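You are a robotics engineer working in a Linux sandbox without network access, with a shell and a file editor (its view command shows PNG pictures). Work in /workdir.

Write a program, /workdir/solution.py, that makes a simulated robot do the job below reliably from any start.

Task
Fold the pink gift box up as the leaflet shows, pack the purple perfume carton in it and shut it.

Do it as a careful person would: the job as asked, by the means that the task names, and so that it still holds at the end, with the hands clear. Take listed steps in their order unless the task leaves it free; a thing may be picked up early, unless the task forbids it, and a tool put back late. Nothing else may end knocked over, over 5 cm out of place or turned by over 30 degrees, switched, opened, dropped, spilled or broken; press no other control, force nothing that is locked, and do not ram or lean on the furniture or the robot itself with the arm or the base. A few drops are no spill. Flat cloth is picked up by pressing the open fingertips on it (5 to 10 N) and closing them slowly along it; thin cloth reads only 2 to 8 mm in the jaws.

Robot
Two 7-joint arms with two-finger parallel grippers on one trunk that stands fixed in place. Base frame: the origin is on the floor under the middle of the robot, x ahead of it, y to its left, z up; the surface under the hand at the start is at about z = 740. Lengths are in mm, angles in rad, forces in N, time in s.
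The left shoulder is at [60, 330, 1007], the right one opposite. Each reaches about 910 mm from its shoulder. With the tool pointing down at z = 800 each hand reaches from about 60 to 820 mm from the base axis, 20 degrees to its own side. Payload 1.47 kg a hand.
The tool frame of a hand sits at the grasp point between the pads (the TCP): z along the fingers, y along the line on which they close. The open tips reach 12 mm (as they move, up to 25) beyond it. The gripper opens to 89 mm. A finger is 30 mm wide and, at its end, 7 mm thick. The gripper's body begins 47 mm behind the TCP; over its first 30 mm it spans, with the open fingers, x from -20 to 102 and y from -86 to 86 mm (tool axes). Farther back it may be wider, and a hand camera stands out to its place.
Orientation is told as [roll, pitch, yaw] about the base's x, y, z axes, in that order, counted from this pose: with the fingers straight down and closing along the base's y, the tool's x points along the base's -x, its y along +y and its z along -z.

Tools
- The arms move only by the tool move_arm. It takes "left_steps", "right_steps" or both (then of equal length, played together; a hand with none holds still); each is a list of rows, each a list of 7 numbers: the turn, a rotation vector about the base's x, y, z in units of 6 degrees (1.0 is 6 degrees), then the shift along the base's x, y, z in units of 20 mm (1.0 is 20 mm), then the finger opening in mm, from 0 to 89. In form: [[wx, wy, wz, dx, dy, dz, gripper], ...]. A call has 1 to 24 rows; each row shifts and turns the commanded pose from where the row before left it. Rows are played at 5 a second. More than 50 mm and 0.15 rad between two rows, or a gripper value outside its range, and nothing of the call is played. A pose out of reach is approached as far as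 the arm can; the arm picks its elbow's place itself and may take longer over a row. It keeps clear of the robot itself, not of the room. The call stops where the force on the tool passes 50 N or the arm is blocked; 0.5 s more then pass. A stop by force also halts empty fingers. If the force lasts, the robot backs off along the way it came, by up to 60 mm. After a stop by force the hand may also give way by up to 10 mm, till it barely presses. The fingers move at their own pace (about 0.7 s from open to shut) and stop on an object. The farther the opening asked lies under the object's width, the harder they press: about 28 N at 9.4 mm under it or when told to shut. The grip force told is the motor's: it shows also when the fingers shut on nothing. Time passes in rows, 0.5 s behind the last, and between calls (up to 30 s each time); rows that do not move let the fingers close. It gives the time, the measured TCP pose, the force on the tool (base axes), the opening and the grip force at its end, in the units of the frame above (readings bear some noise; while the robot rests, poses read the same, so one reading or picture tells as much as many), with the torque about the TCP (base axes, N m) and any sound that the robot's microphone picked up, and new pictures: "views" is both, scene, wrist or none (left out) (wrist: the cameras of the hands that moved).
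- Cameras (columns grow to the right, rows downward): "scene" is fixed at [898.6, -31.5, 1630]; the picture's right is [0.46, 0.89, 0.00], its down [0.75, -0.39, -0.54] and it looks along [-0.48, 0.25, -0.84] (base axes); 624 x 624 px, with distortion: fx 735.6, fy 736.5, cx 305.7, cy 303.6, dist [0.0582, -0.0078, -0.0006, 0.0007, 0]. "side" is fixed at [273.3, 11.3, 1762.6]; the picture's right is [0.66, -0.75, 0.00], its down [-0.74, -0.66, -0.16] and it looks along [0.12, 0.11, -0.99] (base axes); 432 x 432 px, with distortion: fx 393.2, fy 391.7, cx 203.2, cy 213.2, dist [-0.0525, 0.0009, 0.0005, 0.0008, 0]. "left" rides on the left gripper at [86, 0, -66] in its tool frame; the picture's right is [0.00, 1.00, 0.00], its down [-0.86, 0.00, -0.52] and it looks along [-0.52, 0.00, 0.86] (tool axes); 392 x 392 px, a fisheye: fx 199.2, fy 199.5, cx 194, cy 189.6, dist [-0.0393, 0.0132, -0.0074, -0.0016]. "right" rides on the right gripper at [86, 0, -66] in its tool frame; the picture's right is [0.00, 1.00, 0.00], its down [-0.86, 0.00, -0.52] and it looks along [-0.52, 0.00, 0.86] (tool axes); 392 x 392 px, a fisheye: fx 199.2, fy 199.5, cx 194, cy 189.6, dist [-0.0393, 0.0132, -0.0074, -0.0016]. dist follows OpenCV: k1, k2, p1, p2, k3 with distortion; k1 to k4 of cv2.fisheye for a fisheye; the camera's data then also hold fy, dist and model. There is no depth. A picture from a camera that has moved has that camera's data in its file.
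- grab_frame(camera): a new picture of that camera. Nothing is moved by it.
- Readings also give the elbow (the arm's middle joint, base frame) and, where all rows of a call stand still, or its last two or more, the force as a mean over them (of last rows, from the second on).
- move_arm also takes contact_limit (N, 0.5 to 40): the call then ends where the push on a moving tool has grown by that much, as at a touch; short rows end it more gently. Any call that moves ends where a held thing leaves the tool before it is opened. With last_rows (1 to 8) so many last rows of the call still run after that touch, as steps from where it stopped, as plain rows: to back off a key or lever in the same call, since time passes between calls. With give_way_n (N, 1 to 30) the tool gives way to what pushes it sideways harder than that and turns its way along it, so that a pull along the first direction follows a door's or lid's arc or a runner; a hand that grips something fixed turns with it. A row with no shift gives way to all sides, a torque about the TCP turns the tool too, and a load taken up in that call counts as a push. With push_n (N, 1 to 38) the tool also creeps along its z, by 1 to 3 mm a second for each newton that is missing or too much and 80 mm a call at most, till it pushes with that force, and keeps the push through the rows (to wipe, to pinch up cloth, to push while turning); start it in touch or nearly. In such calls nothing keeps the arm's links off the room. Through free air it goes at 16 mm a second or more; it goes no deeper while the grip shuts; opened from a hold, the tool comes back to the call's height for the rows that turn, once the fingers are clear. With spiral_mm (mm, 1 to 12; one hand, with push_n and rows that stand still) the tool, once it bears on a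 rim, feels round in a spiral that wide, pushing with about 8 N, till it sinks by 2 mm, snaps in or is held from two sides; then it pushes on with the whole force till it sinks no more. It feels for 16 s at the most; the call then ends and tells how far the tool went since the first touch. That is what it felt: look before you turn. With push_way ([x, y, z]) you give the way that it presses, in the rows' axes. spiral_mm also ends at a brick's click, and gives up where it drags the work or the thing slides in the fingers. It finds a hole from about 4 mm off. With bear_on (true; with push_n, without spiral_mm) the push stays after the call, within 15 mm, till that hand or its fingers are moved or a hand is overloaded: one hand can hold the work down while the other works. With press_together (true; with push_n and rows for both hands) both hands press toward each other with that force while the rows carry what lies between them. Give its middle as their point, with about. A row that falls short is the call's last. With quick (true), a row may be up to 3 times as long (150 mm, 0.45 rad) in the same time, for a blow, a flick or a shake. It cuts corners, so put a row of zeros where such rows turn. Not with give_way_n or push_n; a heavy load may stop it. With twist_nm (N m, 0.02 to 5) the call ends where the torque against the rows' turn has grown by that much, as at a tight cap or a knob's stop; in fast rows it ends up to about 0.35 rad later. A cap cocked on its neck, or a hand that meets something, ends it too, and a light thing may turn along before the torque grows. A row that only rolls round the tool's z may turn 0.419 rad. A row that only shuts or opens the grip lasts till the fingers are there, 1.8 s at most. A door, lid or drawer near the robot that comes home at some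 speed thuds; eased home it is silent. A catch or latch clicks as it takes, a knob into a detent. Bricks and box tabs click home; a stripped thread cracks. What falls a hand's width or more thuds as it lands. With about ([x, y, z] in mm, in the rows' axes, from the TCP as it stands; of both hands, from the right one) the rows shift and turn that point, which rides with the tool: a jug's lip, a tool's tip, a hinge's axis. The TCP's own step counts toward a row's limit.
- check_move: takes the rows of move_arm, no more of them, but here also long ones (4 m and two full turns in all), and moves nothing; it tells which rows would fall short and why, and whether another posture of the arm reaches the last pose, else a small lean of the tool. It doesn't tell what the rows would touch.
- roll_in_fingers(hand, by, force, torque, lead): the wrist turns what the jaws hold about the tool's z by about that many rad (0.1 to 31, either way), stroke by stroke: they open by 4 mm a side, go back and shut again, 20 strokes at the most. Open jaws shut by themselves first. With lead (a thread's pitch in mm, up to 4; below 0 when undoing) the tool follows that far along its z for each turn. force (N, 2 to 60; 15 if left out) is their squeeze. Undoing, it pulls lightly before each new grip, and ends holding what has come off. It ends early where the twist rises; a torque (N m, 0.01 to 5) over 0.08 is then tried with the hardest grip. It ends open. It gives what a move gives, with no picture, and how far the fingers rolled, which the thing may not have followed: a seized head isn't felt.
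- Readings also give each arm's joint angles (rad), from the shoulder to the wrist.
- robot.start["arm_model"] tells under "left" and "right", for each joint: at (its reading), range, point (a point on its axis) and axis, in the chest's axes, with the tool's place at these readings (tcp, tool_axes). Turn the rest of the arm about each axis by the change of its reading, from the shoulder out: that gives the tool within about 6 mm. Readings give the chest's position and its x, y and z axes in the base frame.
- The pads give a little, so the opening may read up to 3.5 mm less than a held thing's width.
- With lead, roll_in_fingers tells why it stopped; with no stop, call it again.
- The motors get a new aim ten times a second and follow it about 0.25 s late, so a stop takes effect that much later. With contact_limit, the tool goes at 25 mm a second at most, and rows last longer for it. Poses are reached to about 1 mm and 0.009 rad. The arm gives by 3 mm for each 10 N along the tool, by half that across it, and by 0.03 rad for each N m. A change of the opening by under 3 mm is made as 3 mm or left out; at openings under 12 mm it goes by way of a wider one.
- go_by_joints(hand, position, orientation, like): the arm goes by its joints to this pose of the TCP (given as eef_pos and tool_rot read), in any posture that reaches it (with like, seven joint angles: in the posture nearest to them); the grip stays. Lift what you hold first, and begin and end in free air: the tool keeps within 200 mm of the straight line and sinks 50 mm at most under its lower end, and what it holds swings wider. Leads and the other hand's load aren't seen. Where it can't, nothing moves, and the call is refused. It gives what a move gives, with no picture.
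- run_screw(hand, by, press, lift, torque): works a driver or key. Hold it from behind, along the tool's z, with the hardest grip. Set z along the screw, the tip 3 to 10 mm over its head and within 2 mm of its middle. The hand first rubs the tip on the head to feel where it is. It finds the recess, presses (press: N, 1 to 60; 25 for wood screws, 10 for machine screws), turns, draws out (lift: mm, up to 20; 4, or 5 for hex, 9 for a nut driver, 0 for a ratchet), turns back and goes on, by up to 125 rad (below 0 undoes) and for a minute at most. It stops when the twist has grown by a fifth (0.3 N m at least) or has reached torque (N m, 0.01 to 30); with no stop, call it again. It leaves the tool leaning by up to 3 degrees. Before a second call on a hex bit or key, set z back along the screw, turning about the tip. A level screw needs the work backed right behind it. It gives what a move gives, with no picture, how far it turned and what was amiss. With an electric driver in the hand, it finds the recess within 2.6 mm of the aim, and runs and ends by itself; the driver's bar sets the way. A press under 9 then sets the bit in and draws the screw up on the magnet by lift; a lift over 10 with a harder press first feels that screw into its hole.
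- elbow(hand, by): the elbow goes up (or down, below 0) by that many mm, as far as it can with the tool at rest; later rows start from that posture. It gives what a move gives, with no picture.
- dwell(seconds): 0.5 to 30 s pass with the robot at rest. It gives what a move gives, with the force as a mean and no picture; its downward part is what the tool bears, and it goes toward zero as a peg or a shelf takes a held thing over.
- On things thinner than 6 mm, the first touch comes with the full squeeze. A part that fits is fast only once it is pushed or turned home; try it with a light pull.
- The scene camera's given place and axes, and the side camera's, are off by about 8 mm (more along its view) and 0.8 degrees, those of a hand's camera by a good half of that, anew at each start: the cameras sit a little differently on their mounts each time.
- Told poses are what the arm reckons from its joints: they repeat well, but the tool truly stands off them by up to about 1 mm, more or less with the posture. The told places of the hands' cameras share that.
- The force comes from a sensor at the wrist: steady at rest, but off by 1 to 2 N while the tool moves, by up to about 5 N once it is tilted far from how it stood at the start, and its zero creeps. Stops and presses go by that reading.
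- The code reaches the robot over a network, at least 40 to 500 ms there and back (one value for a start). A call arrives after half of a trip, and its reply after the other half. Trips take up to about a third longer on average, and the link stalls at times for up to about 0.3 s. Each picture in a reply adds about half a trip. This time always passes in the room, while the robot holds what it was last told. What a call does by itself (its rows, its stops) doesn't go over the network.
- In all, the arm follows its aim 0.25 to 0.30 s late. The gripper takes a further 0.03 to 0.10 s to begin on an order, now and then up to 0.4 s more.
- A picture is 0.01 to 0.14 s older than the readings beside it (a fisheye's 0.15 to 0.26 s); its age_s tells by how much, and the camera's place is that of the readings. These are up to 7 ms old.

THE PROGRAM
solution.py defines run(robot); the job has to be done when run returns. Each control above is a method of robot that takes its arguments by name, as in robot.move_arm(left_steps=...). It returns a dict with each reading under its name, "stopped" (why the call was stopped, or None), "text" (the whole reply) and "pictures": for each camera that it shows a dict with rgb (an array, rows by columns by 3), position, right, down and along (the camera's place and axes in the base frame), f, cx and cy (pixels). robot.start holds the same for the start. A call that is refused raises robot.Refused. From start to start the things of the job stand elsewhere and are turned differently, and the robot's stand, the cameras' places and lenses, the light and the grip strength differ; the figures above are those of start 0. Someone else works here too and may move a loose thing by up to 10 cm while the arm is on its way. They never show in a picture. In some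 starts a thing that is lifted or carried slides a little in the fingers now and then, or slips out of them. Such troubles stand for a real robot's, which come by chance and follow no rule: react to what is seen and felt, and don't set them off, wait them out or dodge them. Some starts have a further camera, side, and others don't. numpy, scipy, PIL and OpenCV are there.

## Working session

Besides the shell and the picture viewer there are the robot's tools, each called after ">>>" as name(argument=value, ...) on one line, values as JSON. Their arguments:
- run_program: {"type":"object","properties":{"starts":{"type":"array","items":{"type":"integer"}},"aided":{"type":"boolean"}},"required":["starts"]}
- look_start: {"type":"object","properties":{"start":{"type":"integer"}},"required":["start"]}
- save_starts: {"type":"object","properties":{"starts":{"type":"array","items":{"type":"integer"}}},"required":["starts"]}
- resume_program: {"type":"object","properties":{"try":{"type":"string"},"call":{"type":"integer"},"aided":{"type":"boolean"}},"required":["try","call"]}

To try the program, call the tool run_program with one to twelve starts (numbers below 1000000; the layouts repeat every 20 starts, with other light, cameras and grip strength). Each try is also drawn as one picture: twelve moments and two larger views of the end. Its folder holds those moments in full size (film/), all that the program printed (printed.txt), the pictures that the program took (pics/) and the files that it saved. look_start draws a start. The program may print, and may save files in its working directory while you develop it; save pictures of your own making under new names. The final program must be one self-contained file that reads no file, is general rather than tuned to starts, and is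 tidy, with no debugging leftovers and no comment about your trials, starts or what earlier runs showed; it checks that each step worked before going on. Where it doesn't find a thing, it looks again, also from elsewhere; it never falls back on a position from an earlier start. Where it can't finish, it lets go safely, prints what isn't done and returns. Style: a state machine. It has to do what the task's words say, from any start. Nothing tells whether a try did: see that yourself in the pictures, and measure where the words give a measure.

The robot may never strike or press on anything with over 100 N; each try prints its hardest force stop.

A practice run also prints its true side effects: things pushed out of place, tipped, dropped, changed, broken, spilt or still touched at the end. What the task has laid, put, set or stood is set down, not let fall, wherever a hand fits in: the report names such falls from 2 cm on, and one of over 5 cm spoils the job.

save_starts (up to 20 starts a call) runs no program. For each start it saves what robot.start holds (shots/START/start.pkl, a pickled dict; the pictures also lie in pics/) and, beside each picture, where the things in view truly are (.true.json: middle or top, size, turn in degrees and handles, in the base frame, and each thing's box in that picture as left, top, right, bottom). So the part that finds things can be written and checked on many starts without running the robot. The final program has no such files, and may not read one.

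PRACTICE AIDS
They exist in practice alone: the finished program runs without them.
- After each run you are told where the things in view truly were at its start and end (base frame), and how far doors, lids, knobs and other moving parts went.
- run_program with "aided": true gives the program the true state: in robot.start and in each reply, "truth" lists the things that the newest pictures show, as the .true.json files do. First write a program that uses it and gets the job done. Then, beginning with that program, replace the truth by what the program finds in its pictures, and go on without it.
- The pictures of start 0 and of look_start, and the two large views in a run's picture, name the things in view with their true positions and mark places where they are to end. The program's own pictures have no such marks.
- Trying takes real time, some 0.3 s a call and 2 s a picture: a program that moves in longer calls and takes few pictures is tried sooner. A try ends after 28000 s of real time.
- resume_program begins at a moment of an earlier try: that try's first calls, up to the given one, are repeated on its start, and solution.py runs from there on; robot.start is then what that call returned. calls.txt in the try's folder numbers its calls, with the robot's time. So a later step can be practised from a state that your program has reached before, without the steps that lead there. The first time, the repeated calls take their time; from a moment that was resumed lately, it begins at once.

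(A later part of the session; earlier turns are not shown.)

View /workdir/pics/leaf.jpg

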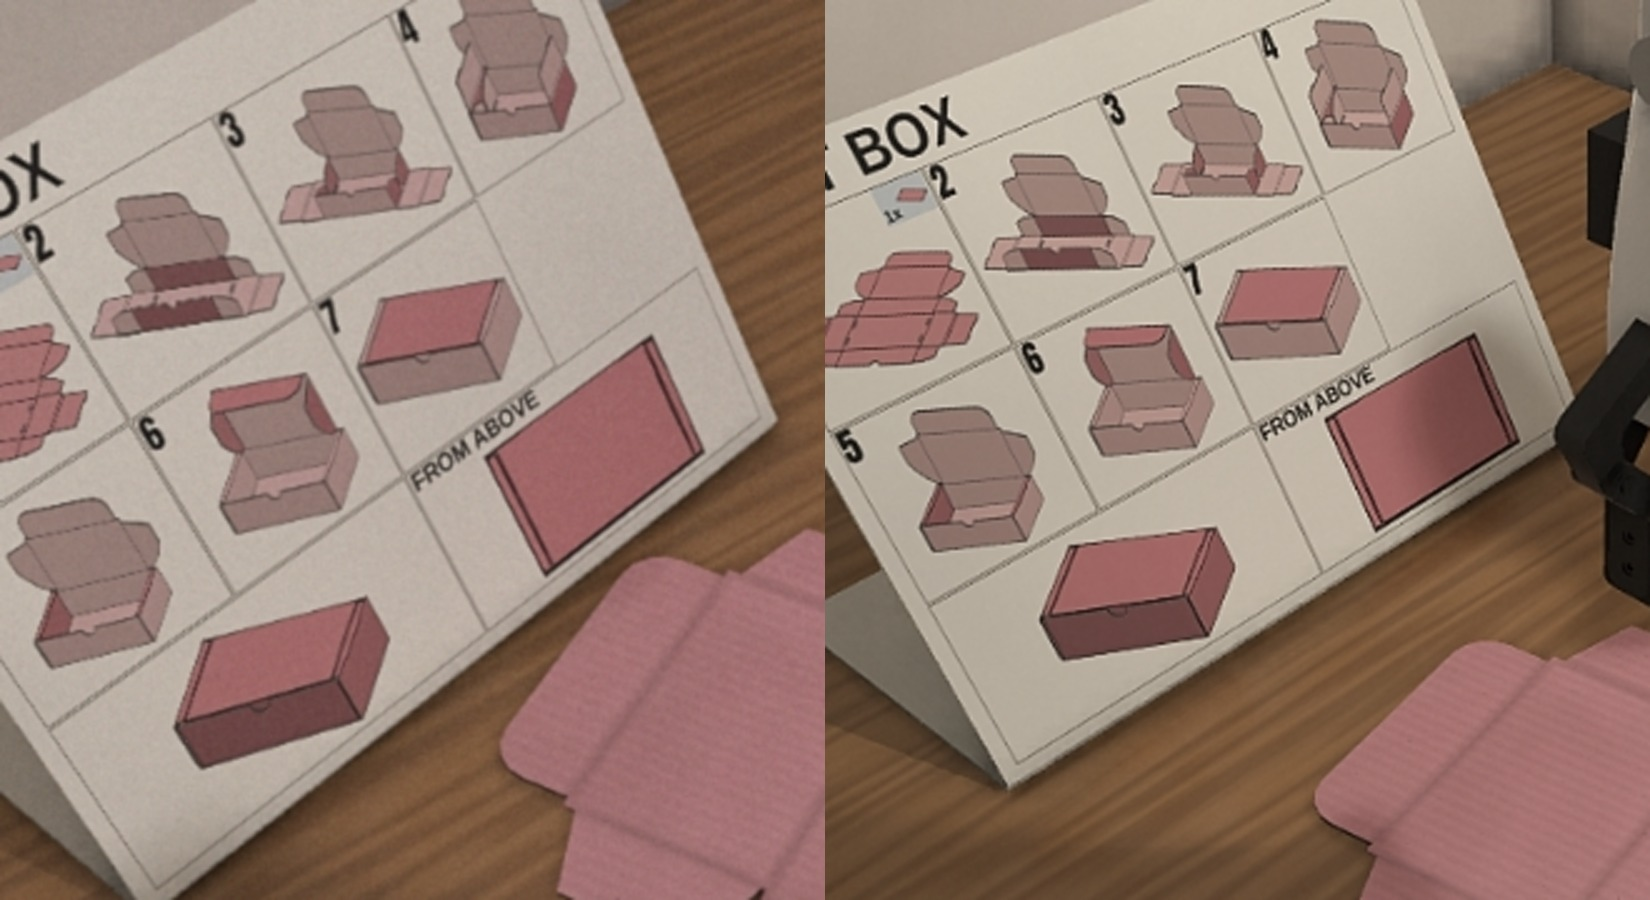

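```bash
mkdir -p /workdir/dev && cd /workdir/dev && pip list 2>/dev/null | head -30; which gcc g++ cc; cat > lib.py <<'E'
import numpy as np, cv2, json
from scipy.spatial.transform import Rotation as Rot
np.set_printoptions(precision=1, suppress=True, linewidth=170)
R0 = np.diag([-1.0, 1.0, -1.0])
HANDS = ("left", "right")
def V(*a): return np.array(a, float)
def unit(v): v = np.asarray(v, float); return v / np.linalg.norm(v)
def rot(axis, deg): return Rot.from_rotvec(unit(axis) * np.radians(deg)).as_matrix()
X, Y, Z = np.eye(3)
def reach(opening):
    """How far the fingertips stand beyond the TCP."""
    dy = opening / 2 + 26.0 - 35.0
    return 59.1 + np.sqrt(55.0 ** 2 - dy ** 2) + 61.0 - 150.0
def frame(z, x):
    z = unit(z); x = unit(np.asarray(x, float) - z * np.dot(x, z))
    return np.column_stack([x, np.cross(z, x), z])

class Rig:
    def __init__(s, robot):
        s.r = robot; s.parts = {}; s.n = 0
        s.take(robot.start)
        s.cmd = {h: (s.pos[h].copy(), s.R[h].copy()) for h in HANDS}
        s.grip = {h: float(np.clip(round(s.width[h]), 0, 89)) for h in HANDS}
        for h in HANDS:
            if s.grip[h] < 2: s.grip[h] = 0.0
        s.o = V(0, 0, 740); s.B = np.eye(3)
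    def take(s, rep):
        s.rep = rep
        if "left_eef_pos" in rep:
            s.pos = {h: V(*rep[h + "_eef_pos"]) for h in HANDS}
            s.R = {h: Rot.from_euler("xyz", rep[h + "_tool_rot"]).as_matrix() @ R0 for h in HANDS}
            s.F = {h: V(*rep[h + "_ft_force"]) for h in HANDS}
            s.width = {h: rep[h + "_grip_width"] for h in HANDS}
        t = rep.get("truth")
        if t:
            s.truth = t
            things = t["things"] if isinstance(t, dict) and "things" in t else t
            s.fresh = {}
            if isinstance(things, dict):
                things = [x for v in things.values() for x in (v["things"] if isinstance(v, dict) else v)]
            for x in things:
                s.fresh[x["name"].replace("pink gift box ", "")] = x
            s.parts.update(s.fresh)
        return rep
    def box_from_truth(s):
        b = s.parts["pink gift box"]; y = np.radians(b["yaw"])
        s.o = V(b["centre"][0], b["centre"][1], 740.0); s.B = rot(Z, b["yaw"])
    def W(s, p): return s.o + s.B @ V(*p)
    def L(s, p): return s.B.T @ (V(*p) - s.o)
    def tip(s, h): return s.L(s.pos[h] + s.R[h][:, 2] * reach(s.width[h]))
    def pose(s, tip, z, x, opening, off=(0, 0, 0)):
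        """Box-frame fingertip pose -> world TCP pose. off: tool-frame point, from the middle of the tips, that is to be at tip."""
        R = s.B @ frame(z, x)
        return (s.W(tip) - R @ (V(*off) + Z * reach(opening)), R, opening)
    def play(s, left=None, right=None, mm=45.0, rad=0.14, settle=0, **kw):
        ways = {h: w for h, w in (("left", left), ("right", right)) if w}
        for h in ways:
            if isinstance(ways[h], tuple): ways[h] = [ways[h]]
        n = max(len(w) for w in ways.values())
        cur = {h: (*s.cmd[h], s.grip[h]) for h in ways}
        seq = {h: [] for h in ways}
        for i in range(n):
            nxt = {h: w[min(i, len(w) - 1)] for h, w in ways.items()}
            k = 1
            for h in ways:
                k = max(k, int(np.ceil(np.linalg.norm(nxt[h][0] - cur[h][0]) / mm)), int(np.ceil(Rot.from_matrix(nxt[h][1] @ cur[h][1].T).magnitude() / rad)))
            for h in ways:
                w = Rot.from_matrix(nxt[h][1] @ cur[h][1].T).as_rotvec()
                for j in range(1, k + 1):
                    seq[h].append((cur[h][0] + (nxt[h][0] - cur[h][0]) * j / k, Rot.from_rotvec(w * j / k).as_matrix() @ cur[h][1], nxt[h][2]))
            cur = nxt
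        for h in ways: seq[h] += [seq[h][-1]] * settle
        total = len(next(iter(seq.values())))
        for a in range(0, total, 24):
            args = {}
            for h in ways:
                p, R = s.cmd[h]; rows = []
                for q, Q, g in seq[h][a:a + 24]:
                    rows.append([*map(float, Rot.from_matrix(Q @ R.T).as_rotvec() / np.radians(6)), *map(float, (q - p) / 20), float(g)])
                    p, R = q, Q
                args[h + "_steps"] = rows; s.cmd[h] = (p, R); s.grip[h] = g
            k2 = dict(kw)
            if a + 24 < total: k2.pop("views", None)
            rep = s.take(s.r.move_arm(**args, **k2))
            if rep["stopped"] or "push_n" in kw or "give_way_n" in kw:
                for h in ways: s.cmd[h] = (s.pos[h].copy(), s.R[h].copy())
            if rep["stopped"]:
                print("   STOPPED:", rep["stopped"]); break
            for h in ways:
                e = np.linalg.norm(s.pos[h] - s.cmd[h][0]); er = Rot.from_matrix(s.R[h] @ s.cmd[h][1].T).magnitude()
                if e > 6 or er > 0.06:
                    print("   OFF", h, round(e, 1), round(er, 3), s.extra())
                    s.cmd[h] = (s.pos[h].copy(), s.R[h].copy())
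        return rep
    def extra(s):
        return " | ".join(l for l in s.rep["text"].split("\n") if not l.startswith(("left_", "right_", "chest", "clock")))[:400]
    def shift(s, h, d, g=None):
        return (s.cmd[h][0] + s.B @ V(*d), s.cmd[h][1], s.grip[h] if g is None else g)
    def say(s, tag, *hands):
        print(f"{tag:14s} t={s.rep.get('clock', 0):.0f}", *[f"{h[0].upper()} tip{s.tip(h)} F{s.B.T @ s.F[h]} w{s.width[h]:.1f}" for h in (hands or HANDS)])
    def look(s, *cams, tag=""):
        got = {}
        for c in cams or ("scene",):
            try: s.take(s.r.grab_frame(camera=c))
            except s.r.Refused: continue
            got.update(getattr(s, "fresh", {}))
        short = lambda n: "".join(w[0] for w in n.split()).upper() if n != "lid" else "lid"
        b = got.get("pink gift box")
        print("  >", tag, " ".join(f"{short(n)}={x['now']:.0f}" for n, x in sorted(got.items()) if "now" in x and abs(x["now"]) >= 0.5), "box", (s.L(b["centre"]), b["yaw"], b["tilt"]) if b else None)
E
cat > mk.sh <<'E'
#!/bin/bash
cat /workdir/dev/lib.py "$@" > /workdir/solution.py
python3 -m py_compile /workdir/solution.py
E
chmod +x mk.sh
cat > e1.py <<'E'

def run(robot):
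    import os
    print(os.getcwd(), os.listdir('.'), os.path.exists('/workdir/dev/lib.py'))
    g = Rig(robot)
    print(type(g.truth), str(g.truth)[:300])
    g.box_from_truth(); print(g.o, g.B)
    D = V(0, 0, -1)
    # left holds, right probes
    g.play(left=g.pose((-60, 10, 150), D, (-1, 0, 0), 0), right=g.pose((140, -130, 150), D, (0, -1, 0), 0), views="both")
    g.say("above"); print(g.rep["text"]); print(list(g.rep))
    g.play(right=g.pose((140, -130, 12), D, (0, -1, 0), 0)); g.say("near")
    for i in range(1):
        g.play(right=g.shift("right", (0, 0, -20)), mm=2, contact_limit=3); g.say("touch"); print(g.extra())
    g.take(robot.dwell(seconds=0.5)); g.say("dwell")
    for i in range(4):
        g.play(right=g.shift("right", (0, 0, -1)), settle=2); g.say("press", "right"); print(g.L(g.cmd["right"][0]), g.L(g.pos["right"]))
    for i in range(7):
        g.play(right=g.shift("right", (0, 0, 1)), settle=2); g.say("rise", "right"); print(g.L(g.cmd["right"][0]), g.L(g.pos["right"]))
    g.play(right=g.shift("right", (0, 0, 100)))
    g.play(left=g.pose((-60, 10, 12), D, (-1, 0, 0), 0)); g.say("near")
    g.play(left=g.shift("left", (0, 0, -20)), mm=2, contact_limit=3); g.say("touch")
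    g.play(left=[g.shift("left", (0, 0, 0))] * 6, push_n=15, bear_on=True); g.say("bear"); print(g.extra())
    g.take(robot.dwell(seconds=1)); g.say("dwell")
    g.look("scene", "left", "right")
    # look at the left gripper with the right camera
    g.play(right=g.pose((90, 10, 70), (-0.8, 0, -0.6), (0, 0, 1), 89), views="both"); g.say("view")
    g.play(left=g.shift("left", (0, 0, 50), 89), settle=4); g.look("right", "scene")
E
./mk.sh e1.py
```

```text
which: no gcc in (/usr/local/sbin:/usr/local/bin:/usr/sbin:/usr/bin:/sbin:/bin)
which: no g++ in (/usr/local/sbin:/usr/local/bin:/usr/sbin:/usr/bin:/sbin:/bin)
which: no cc in (/usr/local/sbin:/usr/local/bin:/usr/sbin:/usr/bin:/sbin:/bin)
```

>>> run_program(starts=[5], aided=true)

```text
start 5: the program ran to its end; ended at 39 s after 27 calls; force stops 0; side effects: none; picture: runs/002_start5/film.png
truly, at the start (base frame, mm): pink gift box middle [432.0, 45.0, 741.0], turned -81.0 degrees; purple perfume carton middle [492.0, -238.0, 758.0], turned -143.0 degrees; pink gift box inside top [436.0, 46.0, 743.0], turned -81.0 degrees; pink gift box left outer wall middle [412.0, 164.0, 741.0], turned to -0.0 degrees (shut 90.0, open 0.0); pink gift box left back ear middle [491.0, 170.0, 741.0], turned to 0.0 degrees (shut 90.0, open 0.0); pink gift box left wall top middle [407.0, 193.0, 741.0], turned to 0.0 degrees (shut 90.0, open 0.0); pink gift box left inner wall middle [403.0, 222.0, 741.0], turned to 0.0 degrees (shut 90.0, open 0.0); pink gift box back wall middle [511.0, 59.0, 741.0], turned to -0.0 degrees (shut 90.0, open 0.0); pink gift box left front ear middle [335.0, 144.0, 741.0], turned to -0.0 degrees (shut 90.0, open 0.0); pink gift box left lid wing middle [574.0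, 171.0, 741.0], turned to 0.0 degrees (shut 90.0, open 0.0); pink gift box front wall middle [353.0, 32.0, 741.0], turned to 0.0 degrees (shut 90.0, open 0.0); pink gift box right inner wall middle [461.0, -131.0, 741.0], turned to 0.0 degrees (shut 90.0, open 0.0); pink gift box right wall top middle [456.0, -102.0, 741.0], turned to 0.0 degrees (shut 90.0, open 0.0); pink gift box lid middle [589.0, 71.0, 741.0], turned to -0.0 degrees (shut 90.0, open 0.0); pink gift box right outer wall middle [451.0, -73.0, 741.0], turned to -0.0 degrees (shut 90.0, open 0.0); pink gift box right front ear middle [372.0, -79.0, 741.0], turned to -0.0 degrees (shut 90.0, open 0.0)
truly, at the end (base frame, mm): pink gift box middle [432.0, 45.0, 741.0], turned -81.0 degrees; purple perfume carton middle [492.0, -238.0, 758.0], turned -143.0 degrees; pink gift box inside top [436.0, 46.0, 743.0], turned -81.0 degrees; pink gift box right outer wall middle [451.0, -73.0, 741.0], turned to -0.0 degrees (shut 90.0, open 0.0); pink gift box right wall top middle [456.0, -102.0, 741.0], turned to 0.0 degrees (shut 90.0, open 0.0); pink gift box right back ear middle [528.0, -54.0, 741.0], turned to 0.0 degrees (shut 90.0, open 0.0); pink gift box right inner wall middle [461.0, -131.0, 741.0], turned to 0.0 degrees (shut 90.0, open 0.0); pink gift box right front ear middle [372.0, -79.0, 741.0], turned to -0.0 degrees (shut 90.0, open 0.0); pink gift box back wall middle [511.0, 59.0, 741.0], turned to -0.0 degrees (shut 90.0, open 0.0); pink gift box front wall middle [353.0, 32.0, 741.0], turned to 0.0 degrees (shut 90.0, open 0.0); pink gift box right lid wing middle [607.0, -28.0, 741.0], turned to 0.0 degrees (shut 90.0, open 0.0); pink gift box lid middle [589.0, 71.0, 741.0],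 turned to -0.0 degrees (shut 90.0, open 0.0); pink gift box left outer wall middle [412.0, 164.0, 741.0], turned to -0.0 degrees (shut 90.0, open 0.0); pink gift box left back ear middle [491.0, 170.0, 741.0], turned to 0.0 degrees (shut 90.0, open 0.0); pink gift box left wall top middle [407.0, 193.0, 741.0], turned to 0.0 degrees (shut 90.0, open 0.0); pink gift box left front ear middle [335.0, 144.0, 741.0], turned to -0.0 degrees (shut 90.0, open 0.0)
truly, parts that move: pink gift box left outer wall turns from 90 (shut) to 0 (open) degrees: -0 at the start, -0 to -0 on the way, -0 at the end; pink gift box left back ear turns from 90 (shut) to 0 (open) degrees: 0 at the start, 0 to 0 on the way, 0 at the end; pink gift box left wall top turns from 90 (shut) to 0 (open) degrees: 0 at the start, 0 to 0 on the way, 0 at the end; pink gift box left inner wall turns from 90 (shut) to 0 (open) degrees: 0 at the start, 0 to 0 on the way, 0 at the end; pink gift box back wall turns from 90 (shut) to 0 (open) degrees: -0 at the start, -0 to -0 on the way, -0 at the end; pink gift box left front ear turns from 90 (shut) to 0 (open) degrees: -0 at the start, -0 to -0 on the way, -0 at the end; pink gift box left lid wing turns from 90 (shut) to 0 (open) degrees: 0 at the start, 0 to 0 on the way, 0 at the end; pink gift box front wall turns from 90 (shut) to 0 (open) degrees: 0 at the start, 0 to 0 on the way, 0 at the end
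          t=9 L tip[-60.3  10.6 150. ] F[-0.1 -0.3 -0.2] w0.0 R tip[ 140.7 -130.8    0.1] F[0.3 0.6 0. ] w0.0
press          t=10 R tip[ 140.8 -130.8    0. ] F[ 1.5 -1.6  5.1] w0.0
[ 140.7 -130.8   23.4] [ 140.8 -130.8   24.4]
press          t=11 R tip[ 140.8 -130.8    0. ] F[ 3.1 -4.3 10.7] w0.0
[ 140.7 -130.8   22.4] [ 140.8 -130.8   24.4]
press          t=13 R tip[ 140.8 -130.8    0. ] F[ 4.3 -6.6 16.2] w0.0
[ 140.7 -130.8   21.4] [ 140.8 -130.8   24.4]
press          t=14 R tip[ 140.7 -130.8    0. ] F[ 5.8 -8.9 21.7] w0.0
[ 140.7 -130.8   20.4] [ 140.7 -130.8   24.4]
rise           t=15 R tip[ 140.8 -130.8    0. ] F[ 4.2 -6.5 16.5] w0.0
[ 140.7 -130.8   21.4] [ 140.8 -130.8   24.4]
rise           t=17 R tip[ 140.8 -130.8    0. ] F[ 3.2 -4.3 11. ] w0.0
[ 140.7 -130.8   22.4] [ 140.8 -130.8   24.4]
rise           t=18 R tip[ 140.8 -130.8    0. ] F[ 1.7 -2.   5.5] w0.0
[ 140.7 -130.8   23.4] [ 140.8 -130.8   24.4]
rise           t=19 R tip[ 140.7 -130.8    0.1] F[0.1 0.3 0.2] w0.0
[ 140.7 -130.8   24.4] [ 140.8 -130.8   24.5]
rise           t=21 R tip[ 140.6 -130.9    1. ] F[0.  0.1 0. ] w0.0
[ 140.7 -130.8   25.4] [ 140.7 -130.9   25.4]
rise           t=22 R tip[ 140.4 -130.7    2.2] F[ 0.2 -0.  -0.1] w0.0
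[ 140.7 -130.8   26.4] [ 140.5 -130.8   26.6]
rise           t=23 R tip[ 140.3 -130.7    3.1] F[-0.1  0.3 -0.2] w0.0
[ 140.7 -130.8   27.4] [ 140.4 -130.8   27.5]
   OFF left 127.2 0.009 left hand out of reach, approached as far as the arm can: row 1 (row 1: joint 2, 7 at its end (1 is at the shoulder); short by 24.0 mm and 0.0 rad) | left joints allow a turn about the tool's z of: [0.0, -6.109]
near           t=26 L tip[-59.8   8.1 139.1] F[-0.2 -0.3 -0.1] w0.0 R tip[ 140.7 -130.7  103. ] F[-0.1  0.2 -0.3] w0.0
touch          t=29 L tip[-60.8   8.5 120.9] F[ 0.1 -0.4 -0.1] w0.0 R tip[ 140.9 -130.8  103. ] F[0.1 0.3 0. ] w0.0
bear           t=30 L tip[-61.7   7.8 118.7] F[ 0.1 -0.3 -0.1] w0.0 R tip[ 140.9 -130.8  103. ] F[0.1 0.4 0.1] w0.0
left hand out of reach, approached as far as the arm can: row 1 (row 1: joint 7 at its end (1 is at the shoulder); short by 0.0 mm and 0.0 rad) | left joints allow a turn about the tool's z of: [0.0, -6.109]
dwell          t=32 L tip[-61.6   7.8 118.7] F[ 0.2 -0.1 -0.1] w0.0 R tip[ 140.8 -130.8  103. ] F[0.  0.2 0. ] w0.0
  >   box (array([0., 0., 1.]), -81.0, 0)
view           t=36 L tip[-61.5   7.7 117.9] F[ 0.1 -0.2 -0.2] w0.0 R tip[90.9 10.2 69.5] F[ 0.   0.3 -0.3] w88.8
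  >   box (array([0., 0., 1.]), -81.0, 0)
```

```bash
cd /workdir; ls runs runs/*; ls runs/002_start5/pics; head -c 3500 runs/002_start5/printed.txt; head -c 1200 runs/002_start5/calls.txt
```

```text
runs:
002_start5

runs/002_start5:
calls.txt
film
film.png
pics
printed.txt
solution.py
000_left.json
000_left.png
000_right.json
000_right.png
000_scene.json
000_scene.png
000_side.json
000_side.png
001_left.json
001_left.png
001_right.json
001_right.png
001_scene.json
001_scene.png
026_scene.json
026_scene.png
027_left.json
027_left.png
028_right.json
028_right.png
029_right.json
029_right.png
029_scene.json
029_scene.png
031_right.json
031_right.png
032_scene.json
032_scene.png
/workdir/runs/002_start5 ['.link', 'solution.py', 'printed.txt', 'pics'] True
<class 'list'> [{'name': 'pink gift box', 'centre': [432.0, 45.0, 741.0], 'size': [186.0, 108.0, 3.0], 'yaw': -81.0, 'tilt': 0, 'foot_top_z': [740.0, 743.0]}, {'name': 'purple perfume carton', 'centre': [492.0, -238.0, 758.0], 'size': [120.0, 52.0, 36.0], 'yaw': -143.0, 'tilt': 0, 'foot_top_z': [740.0, 776.0]}, {'
[432.  45. 740.] [[ 0.2  1.   0. ]
 [-1.   0.2  0. ]
 [ 0.   0.   1. ]]
above          t=3 L tip[-58.6  10.4 149.1] F[ 0.4 -0.5  0. ] w0.0 R tip[ 141.  -131.5  149.8] F[ 0.4 -0.4 -0.3] w0.0
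clock: 3.2
left_eef_pos: [433.1, 104.7, 913.5]
left_tool_rot: [-0.002, -0.009, -1.415]
left_ft_force: [-0.4, -0.5, 0.0]
left_moment: [0.05, -0.06, 0.01]
left_grip_width: 0.0
left_grasp_force: 22.7
left_joint angles: [2.627, -1.927, -0.932, 2.126, -1.573, 2.281, -3.067]
left_elbow: [328.8, 433.9, 933.8]
right_eef_pos: [324.2, -114.8, 914.2]
right_tool_rot: [-0.002, 0.003, 0.155]
right_ft_force: [-0.3, -0.5, -0.3]
right_moment: [0.07, -0.03, 0.0]
right_grip_width: 0.0
right_grasp_force: 22.3
right_joint angles: [1.491, -0.513, -0.763, 2.55, -0.408, 1.019, -2.276]
right_elbow: [86.8, -443.1, 1280.9]
left joints allow a turn about the tool's z of: [0.0, -6.109]
right joints allow a turn about the tool's z of: [5.76, -1.396]
chest position: [-0.2, -0.1, 1007.1]
chest axes: [[1.0, 0.0, 0.0001], [0.0, 1.0, 0.0001], [-0.0001, -0.0001, 1.0]]
['stopped', 'text', 'clock', 'left_eef_pos', 'left_tool_rot', 'left_ft_force', 'left_moment', 'left_grip_width', 'left_grasp_force', 'left_joint angles', 'left_elbow', 'right_eef_pos', 'right_tool_rot', 'right_ft_force', 'right_moment', 'right_grip_width', 'right_grasp_force', 'right_joint angles', 'right_elbow', "left joints allow a turn about the tool's z of", "right joints allow a turn about the tool's z of", 'chest position', 'chest axes', 'truth', 'pictures']
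near           t=5 L tip[-60.5  10.6 150. ] F[-0.2 -0.3 -0.2] w0.0 R tip[ 140.8 -130.5   12.5] F[ 0.2 -0.1 -0.2] w0.0
   STOPPED: stopped in row 9 (right hand): the force on the tool changed by as much as was asked; the commanded pose now lies on the row's line, as far along as the tool got
touch          t=8 L tip[-60.3  10.6 150. ] F[-0.  -0.3 -0.2] w0.0 R tip[ 140.6 -130.8    0. ] F[0.4 0.  0.9] w0.0
right joints allow a turn about the tool's z of: [6.283, -0.349] | stopped in row 9 (right hand): the force on the tool changed by as much as was asked; the commanded pose now lies on the row's line, as far along as the tool got
dwell          t=9 L tip[-60.3  10.6 150. ] F[-0.1 -0.3 -0.2] w0.0 R tip[ 140.7 -130.8    0.1] F[0.3 0.6 0. ] w0.0
press          t=10 R tip[ 140.8 -130.8    0. ] F[ 1.5 -1.6  5.1] w0.0
[ 140.7 -130.8   23.4] [ 140.8 -130.8   24.4]
press          t=11 R tip[ 140.8 -130.8    0. ] F[ 3.1 -4.3 10.7] w0.0
[ 140.7 -130.8   22.4] [ 140.8 -130.8   24.4]
press          t=13 R tip[ 140.8 -130.8    0. ] F[ 4.3 -6.6 16.2] w0.0
[ 140.7 -130.8   21.4] [ 140.8 -130.8   24.4]
press          t=14 R tip[ 140.7 -130.8    0. ] F[ 5.8 -8.9 21.7] w0.0
[ 140.7 -130.8   20.4] [ 140.7 -130.8   24.4]
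rise           t=15 R tip[ 140.8 -130.8    0. ] F[ 4.2 -6.5 16.5] w0.0
[ 140.7 -130.8   21.4] [ 140.8 -130.8   24.4]
rise           t=17 R tip[ 140.8 -130.8    0. ] F[ 3.2 -4.3 11. ] w0.0
[ 140.7 -130.8   22.4] [ 140.8 -130.8   24.4]
rise           t=18 R tip[ 140.8 -130.8    0. ] F[ 1.7 -2.   5.5] w0.0
[ 140.7 -130.8   23.4] [ 140.8 -130.8   24.4]
rise           t=19 R tip[ 140.71 3.2 s move_arm
2 5.2 s move_arm
3 7.6 s move_arm
4 8.8 s dwell
5 10.1 s move_arm
6 11.4 s move_arm
7 12.7 s move_arm
8 14.1 s move_arm
9 15.4 s move_arm
10 16.7 s move_arm
11 18.0 s move_arm
12 19.3 s move_arm
13 20.6 s move_arm
14 22.0 s move_arm
15 23.3 s move_arm
16 24.6 s move_arm
17 25.6 s move_arm
18 29.1 s move_arm
19 30.0 s move_arm
20 31.7 s dwell
21 31.8 s grab_frame
22 32.1 s grab_frame
23 32.3 s grab_frame
24 35.7 s move_arm
25 38.6 s move_arm
26 38.7 s grab_frame
27 39.0 s grab_frame
```

```bash
cd /workdir/dev; cat > mont.py <<'E'
#!/usr/bin/env python3
"""mont.py out cols size files...  (file[:x0,y0,x1,y1])"""
import sys, cv2, numpy as np, os
out, cols, size = sys.argv[1], int(sys.argv[2]), int(sys.argv[3])
ims=[]
for f in sys.argv[4:]:
    c=None
    if ':' in f: f,c=f.split(':'); c=[int(v) for v in c.split(',')]
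    im=cv2.imread(f)
    if c: im=im[c[1]:c[3],c[0]:c[2]]
    k=size/im.shape[1]
    im=cv2.resize(im,(size,int(round(im.shape[0]*k))),interpolation=cv2.INTER_CUBIC if k>1 else cv2.INTER_AREA)
    cv2.putText(im,os.path.basename(f)[:-4],(4,16),0,0.5,(0,255,255),1,cv2.LINE_AA)
    ims.append(im)
H=max(i.shape[0] for i in ims)
ims=[np.pad(i,((0,H-i.shape[0]),(0,0),(0,0))) for i in ims]
while len(ims)%cols: ims.append(np.zeros_like(ims[0]))
cv2.imwrite(out,np.vstack([np.hstack(ims[k:k+cols]) for k in range(0,len(ims),cols)]),[cv2.IMWRITE_JPEG_QUALITY,90])
E
chmod +x mont.py; P=../runs/002_start5/pics; ./mont.py ../pics/m.jpg 2 600 $P/029_right.png $P/031_right.png $P/026_scene.png $P/032_scene.png
```

```text
(no output)
```

View /workdir/pics/m.jpg

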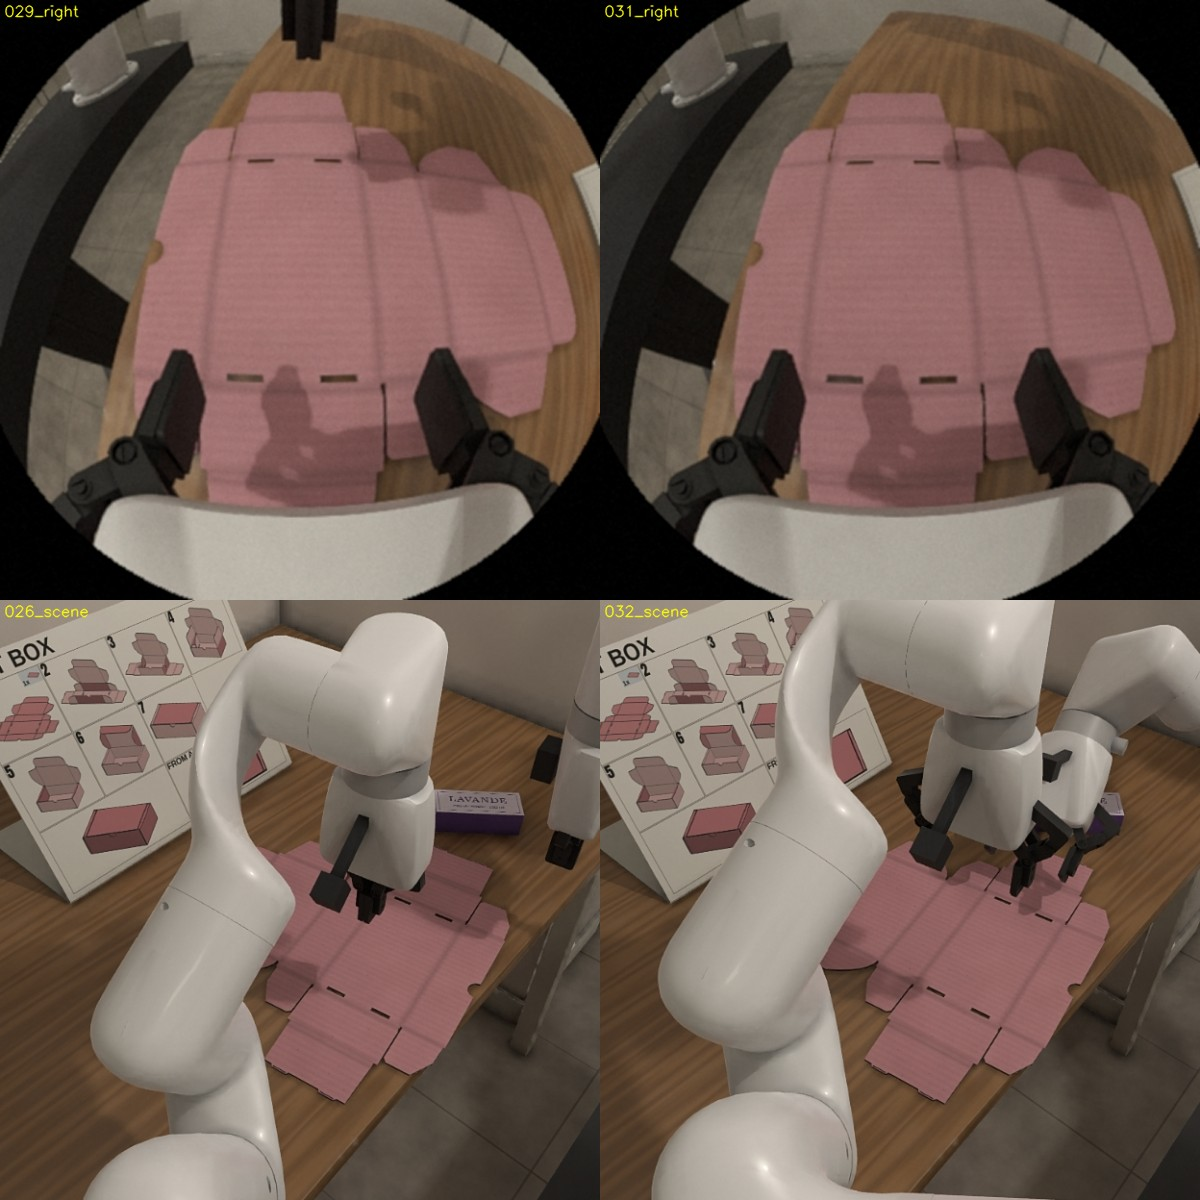

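```bash
cd /workdir/dev; cat >> lib.py <<'E'

class Arm:
    def __init__(s, model, chest):
        s.q0 = V(*model["at"]); s.lim = np.array(model["range"]); s.pt = np.array(model["point"]) + chest
        s.ax = np.array([unit(a) for a in model["axis"]]); s.tcp = V(*model["tcp"]) + chest
        u, _, vt = np.linalg.svd(np.array(model["tool_axes"]).T); s.T = u @ vt
    def fk(s, q):
        R = np.eye(3); t = np.zeros(3); pts = []; axs = []
        turns = Rot.from_rotvec(s.ax * (q - s.q0)[:, None]).as_matrix()
        for i in range(7):
            pts.append(R @ s.pt[i] + t); axs.append(R @ s.ax[i])
            t = t + R @ (s.pt[i] - turns[i] @ s.pt[i]); R = R @ turns[i]
        return R @ s.tcp + t, R @ s.T, np.array(pts), np.array(axs)
    def ik(s, p, R, q, n=60, pull=0.3):
        q = V(*q)
        for i in range(n):
            a, A, pts, axs = s.fk(q)
            e = np.r_[(p - a) / 300, Rot.from_matrix(R @ A.T).as_rotvec()]
            J = np.vstack([np.cross(axs, a - pts).T / 300, axs.T])
            Ji = J.T @ np.linalg.inv(J @ J.T + 1e-3 * np.eye(6))
            up = np.r_[np.cross(axs[:3], pts[3] - pts[:3])[:, 2] / 300, 0, 0, 0, 0]
            want = up * 2 - np.clip(q - (s.lim[:, 1] - 0.4), 0, 9) * 3 + np.clip((s.lim[:, 0] + 0.4) - q, 0, 9) * 3 - V(0, 0, .15, 0, .05, 0, 0) * q
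            d = Ji @ e + (np.eye(7) - np.linalg.pinv(J) @ J) @ want * (pull if i < n - 8 else 0)
            q = np.clip(q + d * min(1, 0.4 / (np.abs(d).max() + 1e-9)), s.lim[:, 0] + 0.03, s.lim[:, 1] - 0.03)
        return q, np.linalg.norm(e)
    def best(s, p, R):
        out = []
        az = np.arctan2(p[1] - s.pt[0][1], p[0] - s.pt[0][0]) * s.ax[0][2]
        for q7 in (-2, 0, 2):
            q, e = s.ik(p, R, V(az, 0, 0, 1.4, 0, 1.4, q7))
            out.append((e * 1000 - s.fk(q)[2][3][2] / 100 + abs(q[6]) * 0.1, q, e))
        return min(out, key=lambda o: o[0])[1:]

def _arms(s):
    if not hasattr(s, "arm"):
        m = s.r.start.get("arm_model") or __import__("pickle").load(open("/workdir/shots/0/start.pkl", "rb"))["arm_model"]
        s.arm = {h: Arm(m[h], V(0, 0, 1007)) for h in HANDS}
    return s.arm
def _jump(s, h, pose):
    p, R, g = pose
    q, e = _arms(s)[h].best(p, R)
    if e > 0.01: print("   IK poor", h, e, np.round(q, 2))
    s.take(s.r.go_by_joints(hand=h, position=[float(v) for v in p], orientation=[float(v) for v in Rot.from_matrix(R @ R0.T).as_euler("xyz")], like=[float(v) for v in q]))
    if s.rep["stopped"]: print("   JUMP STOPPED", s.rep["stopped"])
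    s.cmd[h] = (p.copy(), R.copy())
    if g != s.grip[h]: s.play(**{h: pose})
Rig.jump = _jump
E
cat > t_ik.py <<'E'
exec(open('lib.py').read())
import pickle,time
m=pickle.load(open('../shots/0/start.pkl','rb'))['arm_model']
A={h:Arm(m[h],V(0,0,1007)) for h in HANDS}
print(A['right'].fk(V(1.491, -0.513, -0.763, 2.55, -0.408, 1.019, -2.276))[0], A['left'].fk(V(2.627, -1.927, -0.932, 2.126, -1.573, 2.281, -3.067))[0])
np.set_printoptions(precision=2)
t=time.time()
for h in HANDS:
  for az in range(0,360,45):
    q,e=A[h].best(V(440,60,770),frame(-Z,rot(Z,az)@X)); print(h,az,q,round(e,3),A[h].fk(q)[2][3].round())
print(time.time()-t)
E
python3 t_ik.py
cat > e2.py <<'E'

def run(robot):
    g = Rig(robot)
    g.box_from_truth()
    D = V(0, 0, -1)
    # left holds on the left side wall with open fingers, right lifts the front wall
    g.jump("left", g.pose((-110, 0, 120), D, (-1, 0, 0), 70)); print(g.rep["left_joint angles"])
    g.jump("right", g.pose((20, -120, 120), D, (1, 0, 0), 0)); print(g.rep["right_joint angles"])
    g.play(left=g.pose((-110, 0, 10), D, (-1, 0, 0), 70), right=g.pose((20, -122, 10), D, (1, 0, 0), 0), settle=1); g.say("near")
    g.play(left=g.shift("left", (0, 0, -12)), mm=2, contact_limit=3); g.say("touch", "left")
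    g.play(left=g.shift("left", (0, 0, -3.5)), settle=2); g.say("press", "left")
    g.play(right=g.shift("right", (0, 0, -15)), mm=2, contact_limit=2); g.say("touch", "right")
    g.play(right=g.shift("right", (0, 0, 0.6)), settle=1); g.say("up", "right")
    g.play(right=g.shift("right", (0, 15, 0)), mm=1.5, contact_limit=3); g.say("edge")
    g.look("scene", "left", "right")
    y0 = g.tip("right")[1]; r = -54 - (y0 + 7) - 1.0
    print("r", r)
    for a in (0, 3, 6, 10, 15, 20, 30, 40):
        t = np.radians(a)
        g.play(right=g.pose((20, -54 - r * np.cos(t) - 7, 0.6 + r * np.sin(t)), D, (1, 0, 0), 0), settle=2); g.say(f"arc{a}"); g.look("left")
    g.look("scene")
E
./mk.sh e2.py
```

```text
[ 324.7 -114.5  914.5] [433.1 105.  913.4]
left 0 [ 0.63  0.33 -0.01  2.26  0.01  0.55  0.61] 0.0 [ 177.  246. 1267.]
left 45 [ 0.62  0.33 -0.    2.26  0.    0.55  1.4 ] 0.0 [ 177.  246. 1267.]
left 90 [ 0.62  0.33  0.    2.26 -0.    0.55  2.19] 0.0 [ 178.  247. 1267.]
left 135 [ 1.05  0.36 -0.42  2.25  0.27  0.57  2.78] 0.0 [ 153.  212. 1264.]
left 180 [ 0.62  0.33 -0.    2.26  0.    0.55 -2.53] 0.0 [ 177.  246. 1267.]
left 225 [ 0.62  0.33  0.    2.26 -0.    0.55 -1.74] 0.0 [ 178.  247. 1267.]
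left 270 [ 0.61  0.33  0.01  2.26 -0.    0.55 -0.95] 0.0 [ 178.  247. 1267.]
left 315 [ 0.61  0.33  0.01  2.26 -0.    0.55 -0.16] 0.0 [ 178.  247. 1267.]
right 0 [ 0.8   0.53 -0.    1.93  0.    0.68  0.8 ] 0.0 [ 194. -192. 1234.]
right 45 [ 0.8   0.53 -0.    1.93  0.    0.68  0.01] 0.0 [ 194. -192. 1234.]
right 90 [ 0.8   0.53  0.    1.93 -0.    0.68 -0.77] 0.0 [ 194. -192. 1234.]
right 135 [ 0.8   0.53 -0.    1.93 -0.    0.68 -1.56] 0.0 [ 194. -192. 1234.]
right 180 [ 0.8   0.53 -0.    1.93  0.    0.68 -2.34] 0.0 [ 194. -192. 1234.]
right 225 [ 0.36  0.59  0.48  1.92 -0.39  0.73 -2.87] 0.0 [ 240. -237. 1225.]
right 270 [ 0.8   0.53 -0.    1.93  0.    0.68  2.37] 0.0 [ 194. -192. 1234.]
right 315 [ 0.8   0.53 -0.    1.93  0.    0.68  1.58] 0.0 [ 194. -192. 1234.]
0.7540669441223145
```

>>> run_program(starts=[0], aided=true)

```text
start 0: the program ran to its end; ended at 46 s after 30 calls; force stops 0; side effects: gift box left side is still touched; picture: runs/003_start0/film.png
truly, at the start (base frame, mm): pink gift box middle [391.0, 222.0, 741.0], turned -70.0 degrees; purple perfume carton middle [378.0, -50.0, 758.0], turned -135.0 degrees; pink gift box inside top [395.0, 223.0, 743.0], turned -70.0 degrees; pink gift box left back ear middle [425.0, 356.0, 741.0], turned to 0.0 degrees (shut 90.0, open 0.0); pink gift box left inner wall middle [328.0, 390.0, 741.0], turned to 0.0 degrees (shut 90.0, open 0.0); pink gift box left lid wing middle [506.0, 373.0, 741.0], turned to 0.0 degrees (shut 90.0, open 0.0); pink gift box left wall top middle [339.0, 362.0, 741.0], turned to 0.0 degrees (shut 90.0, open 0.0); pink gift box right inner wall middle [454.0, 54.0, 741.0], turned to 0.0 degrees (shut 90.0, open 0.0); pink gift box left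 outer wall middle [349.0, 334.0, 741.0], turned to -0.0 degrees (shut 90.0, open 0.0); pink gift box right wall top middle [444.0, 81.0, 741.0], turned to 0.0 degrees (shut 90.0, open 0.0); pink gift box right outer wall middle [433.0, 109.0, 741.0], turned to -0.0 degrees (shut 90.0, open 0.0); pink gift box right front ear middle [357.0, 88.0, 741.0], turned to -0.0 degrees (shut 90.0, open 0.0); pink gift box right back ear middle [505.0, 143.0, 741.0], turned to 0.0 degrees (shut 90.0, open 0.0); pink gift box left front ear middle [277.0, 300.0, 741.0], turned to -0.0 degrees (shut 90.0, open 0.0); pink gift box lid middle [540.0, 278.0, 741.0], turned to -0.0 degrees (shut 90.0, open 0.0); pink gift box back wall middle [467.0, 250.0, 741.0], turned to -0.0 degrees (shut 90.0, open 0.0)
truly, at the end (base frame, mm): pink gift box middle [394.0, 223.0, 742.0], turned -69.0 degrees; purple perfume carton middle [378.0, -50.0, 758.0], turned -135.0 degrees; pink gift box inside top [397.0, 224.0, 743.0], turned -69.0 degrees; pink gift box left outer wall middle [350.0, 335.0, 742.0], turned to -0.0 degrees (shut 90.0, open 0.0); pink gift box left wall top middle [339.0, 363.0, 742.0], turned to 0.0 degrees (shut 90.0, open 0.0); pink gift box front wall middle [319.0, 194.0, 742.0], turned to -0.0 degrees (shut 90.0, open 0.0); pink gift box left inner wall middle [329.0, 390.0, 742.0], turned to -0.0 degrees (shut 90.0, open 0.0); pink gift box left back ear middle [426.0, 357.0, 742.0], turned to 0.0 degrees (shut 90.0, open 0.0); pink gift box left front ear middle [279.0, 300.0, 742.0], turned to 0.0 degrees (shut 90.0, open 0.0); pink gift box right front ear middle [361.0, 89.0, 742.0], turned to 0.0 degrees (shut 90.0, open 0.0); pink gift box back wall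 middle [469.0, 252.0, 742.0], turned to 0.0 degrees (shut 90.0, open 0.0); pink gift box right outer wall middle [437.0, 111.0, 742.0], turned to -0.0 degrees (shut 90.0, open 0.0); pink gift box left lid wing middle [507.0, 376.0, 742.0], turned to 0.0 degrees (shut 90.0, open 0.0); pink gift box right wall top middle [448.0, 83.0, 742.0], turned to -0.0 degrees (shut 90.0, open 0.0); pink gift box lid middle [542.0, 281.0, 741.0], turned to 0.0 degrees (shut 90.0, open 0.0); pink gift box right inner wall middle [459.0, 56.0, 742.0], turned to -0.0 degrees (shut 90.0, open 0.0)
truly, parts that move: pink gift box left back ear turns from 90 (shut) to 0 (open) degrees: 0 at the start, 0 to 0 on the way, 0 at the end; pink gift box left inner wall turns from 90 (shut) to 0 (open) degrees: 0 at the start, 0 to 0 on the way, -0 at the end; pink gift box left lid wing turns from 90 (shut) to 0 (open) degrees: 0 at the start, 0 to 0 on the way, 0 at the end; pink gift box left wall top turns from 90 (shut) to 0 (open) degrees: 0 at the start, 0 to 0 on the way, 0 at the end; pink gift box right inner wall turns from 90 (shut) to 0 (open) degrees: 0 at the start, 0 to 0 on the way, -0 at the end; pink gift box left outer wall turns from 90 (shut) to 0 (open) degrees: -0 at the start, -0 to -0 on the way, -0 at the end; pink gift box right wall top turns from 90 (shut) to 0 (open) degrees: 0 at the start, 0 to 0 on the way, -0 at the end; pink gift box right outer wall turns from 90 (shut) to 0 (open) degrees: -0 at the start, -0 to -0 on the way, -0 at the end
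ar           t=14 L tip[-110.5   -0.6    9.7] F[-0.2  0.1  0.6] w69.9 R tip[  19.3 -122.    10.2] F[-0.  -0.1  0.4] w0.0
   STOPPED: stopped in row 5 (left hand): the force on the tool changed by as much as was asked; the commanded pose now lies on the row's line, as far along as the tool got
touch          t=16 L tip[-109.7    0.7    3.2] F[-0.2  0.3  0.6] w69.9
press          t=18 L tip[-109.7    1.     3.1] F[ 0.3 -1.2  7.3] w70.8
   STOPPED: stopped in row 8 (right hand): the force on the tool changed by as much as was asked; the commanded pose now lies on the row's line, as far along as the tool got
touch          t=20 R tip[  19.6 -122.8   -0.1] F[-0.3  0.   0.2] w0.0
up             t=22 R tip[  19.6 -122.7   -0.1] F[0.2 0.  0.2] w0.0
   STOPPED: stopped in row 10 (right hand): the force on the tool changed by as much as was asked; the commanded pose now lies on the row's line, as far along as the tool got
edge           t=25 L tip[-109.8    1.     3.2] F[-0.3  0.3  0.6] w69.9 R tip[  19.1 -109.9    1.4] F[-0.1  0.5  1.9] w0.0
  >   box (array([-0.3,  2.2,  2. ]), -69.0, 0)
r 47.88440824473102
arc0           t=28 L tip[-109.8    1.1    3.3] F[-0.2  0.2  0.2] w69.9 R tip[  20.  -110.3   -0.1] F[-0.7 -0.2  1. ] w0.0
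  >   box (array([-0.3,  2.2,  2. ]), -69.0, 0)
arc3           t=31 L tip[-109.8    1.1    3.3] F[-0.2  0.2  0.3] w69.9 R tip[  20.6 -109.4    2.1] F[ 0.   0.1 -0.3] w0.0
  >   box (array([0.1, 3.2, 2. ]), -69.0, 0)
arc6           t=33 L tip[-109.8    1.1    3.3] F[-0.3  0.3  0.4] w69.9 R tip[  20.7 -109.8    4.5] F[-0.  -0.4 -0.3] w0.0
  >   box (array([0.1, 3.2, 2. ]), -69.0, 0)
arc10          t=35 L tip[-109.8    1.1    3.3] F[-0.2  0.2  0.4] w69.9 R tip[  20.6 -109.4    7.8] F[0.2 0.2 0.2] w0.0
  >   box (array([0.1, 3.2, 2. ]), -69.0, 0)
arc15          t=38 L tip[-109.8    1.1    3.3] F[-0.2  0.3  0.4] w69.9 R tip[  20.5 -108.    12.1] F[0.  0.1 0.1] w0.0
  >   box (array([0.1, 3.2, 2. ]), -69.0, 0)
arc20          t=40 L tip[-109.8    1.1    3.3] F[-0.3  0.1  0.3] w69.9 R tip[  20.6 -106.7   16.4] F[-0.1  0.1  0. ] w0.0
  >   box (array([0.1, 3.2, 2. ]), -69.0, 0)
arc30          t=42 L tip[-109.8    1.1    3.3] F[-0.5  0.2  0.3] w69.9 R tip[  20.7 -103.9   24. ] F[ 0.2 -0.1  0. ] w0.0
  >   box (array([0.1, 3.2, 2. ]), -69.0, 0)
arc40          t=44 L tip[-109.8    1.1    3.3] F[-0.3  0.1  0.3] w69.9 R tip[ 20.6 -98.6  30.3] F[-0.1 -0.1 -0.2] w0.0
  >   box (array([0.1, 3.2, 2. ]), -69.0, 0)
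  >   box (array([0.1, 3.2, 2. ]), -69.0, 0)
```

```bash
cd /workdir/dev; cat >> lib.py <<'E'

_log = open("log.txt", "w")
def print(*a):
    _log.write(" ".join(str(x) for x in a).replace("the force on the tool changed by as much as was asked; the commanded pose now lies on the row's line, as far along as the tool got", "touch") + "\n"); _log.flush()
def _bear(s, h, n=20, **kw):
    s.play(**{h: [s.shift(h, (0, 0, 0))] * 8}, push_n=n, bear_on=True, **kw)
Rig.bear = _bear
E
cat > lg <<'E'
#!/bin/bash
d=$(ls -d /workdir/runs/*/ | tail -1); echo $d; cat $d/log.txt
E
chmod +x lg
cat > e2.py <<'E'

def run(robot):
    g = Rig(robot)
    g.box_from_truth()
    D = V(0, 0, -1)
    g.jump("left", g.pose((-110, 0, 120), D, (-1, 0, 0), 70))
    g.jump("right", g.pose((20, -120, 120), D, (1, 0, 0), 0))
    g.play(left=g.pose((-110, 0, 6), D, (-1, 0, 0), 70), right=g.pose((20, -122, 10), D, (1, 0, 0), 0), settle=1); g.say("near")
    g.bear("left", 20); g.say("press", "left")
    g.play(right=g.shift("right", (0, 0, -15)), mm=2, contact_limit=2); g.say("touch")
    g.play(right=g.shift("right", (0, 0, 0.6)), settle=1); g.say("up", "right")
    g.play(right=g.shift("right", (0, 15, 0)), mm=1.5, contact_limit=3); g.say("edge")
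    g.look("right")
    for i in range(12):
        g.play(right=[g.shift("right", (0, 0, 0)), g.shift("right", (0, 0, 1.5)), g.shift("right", (0, 0, 3)), g.shift("right", (0, 0, 3)), g.shift("right", (0, 0, 3))], push_n=4, push_way=list(g.B[:, 1])); g.say("lift"); g.look("left")
    g.look("scene", "right")
E
./mk.sh e2.py
```

```text
(no output)
```

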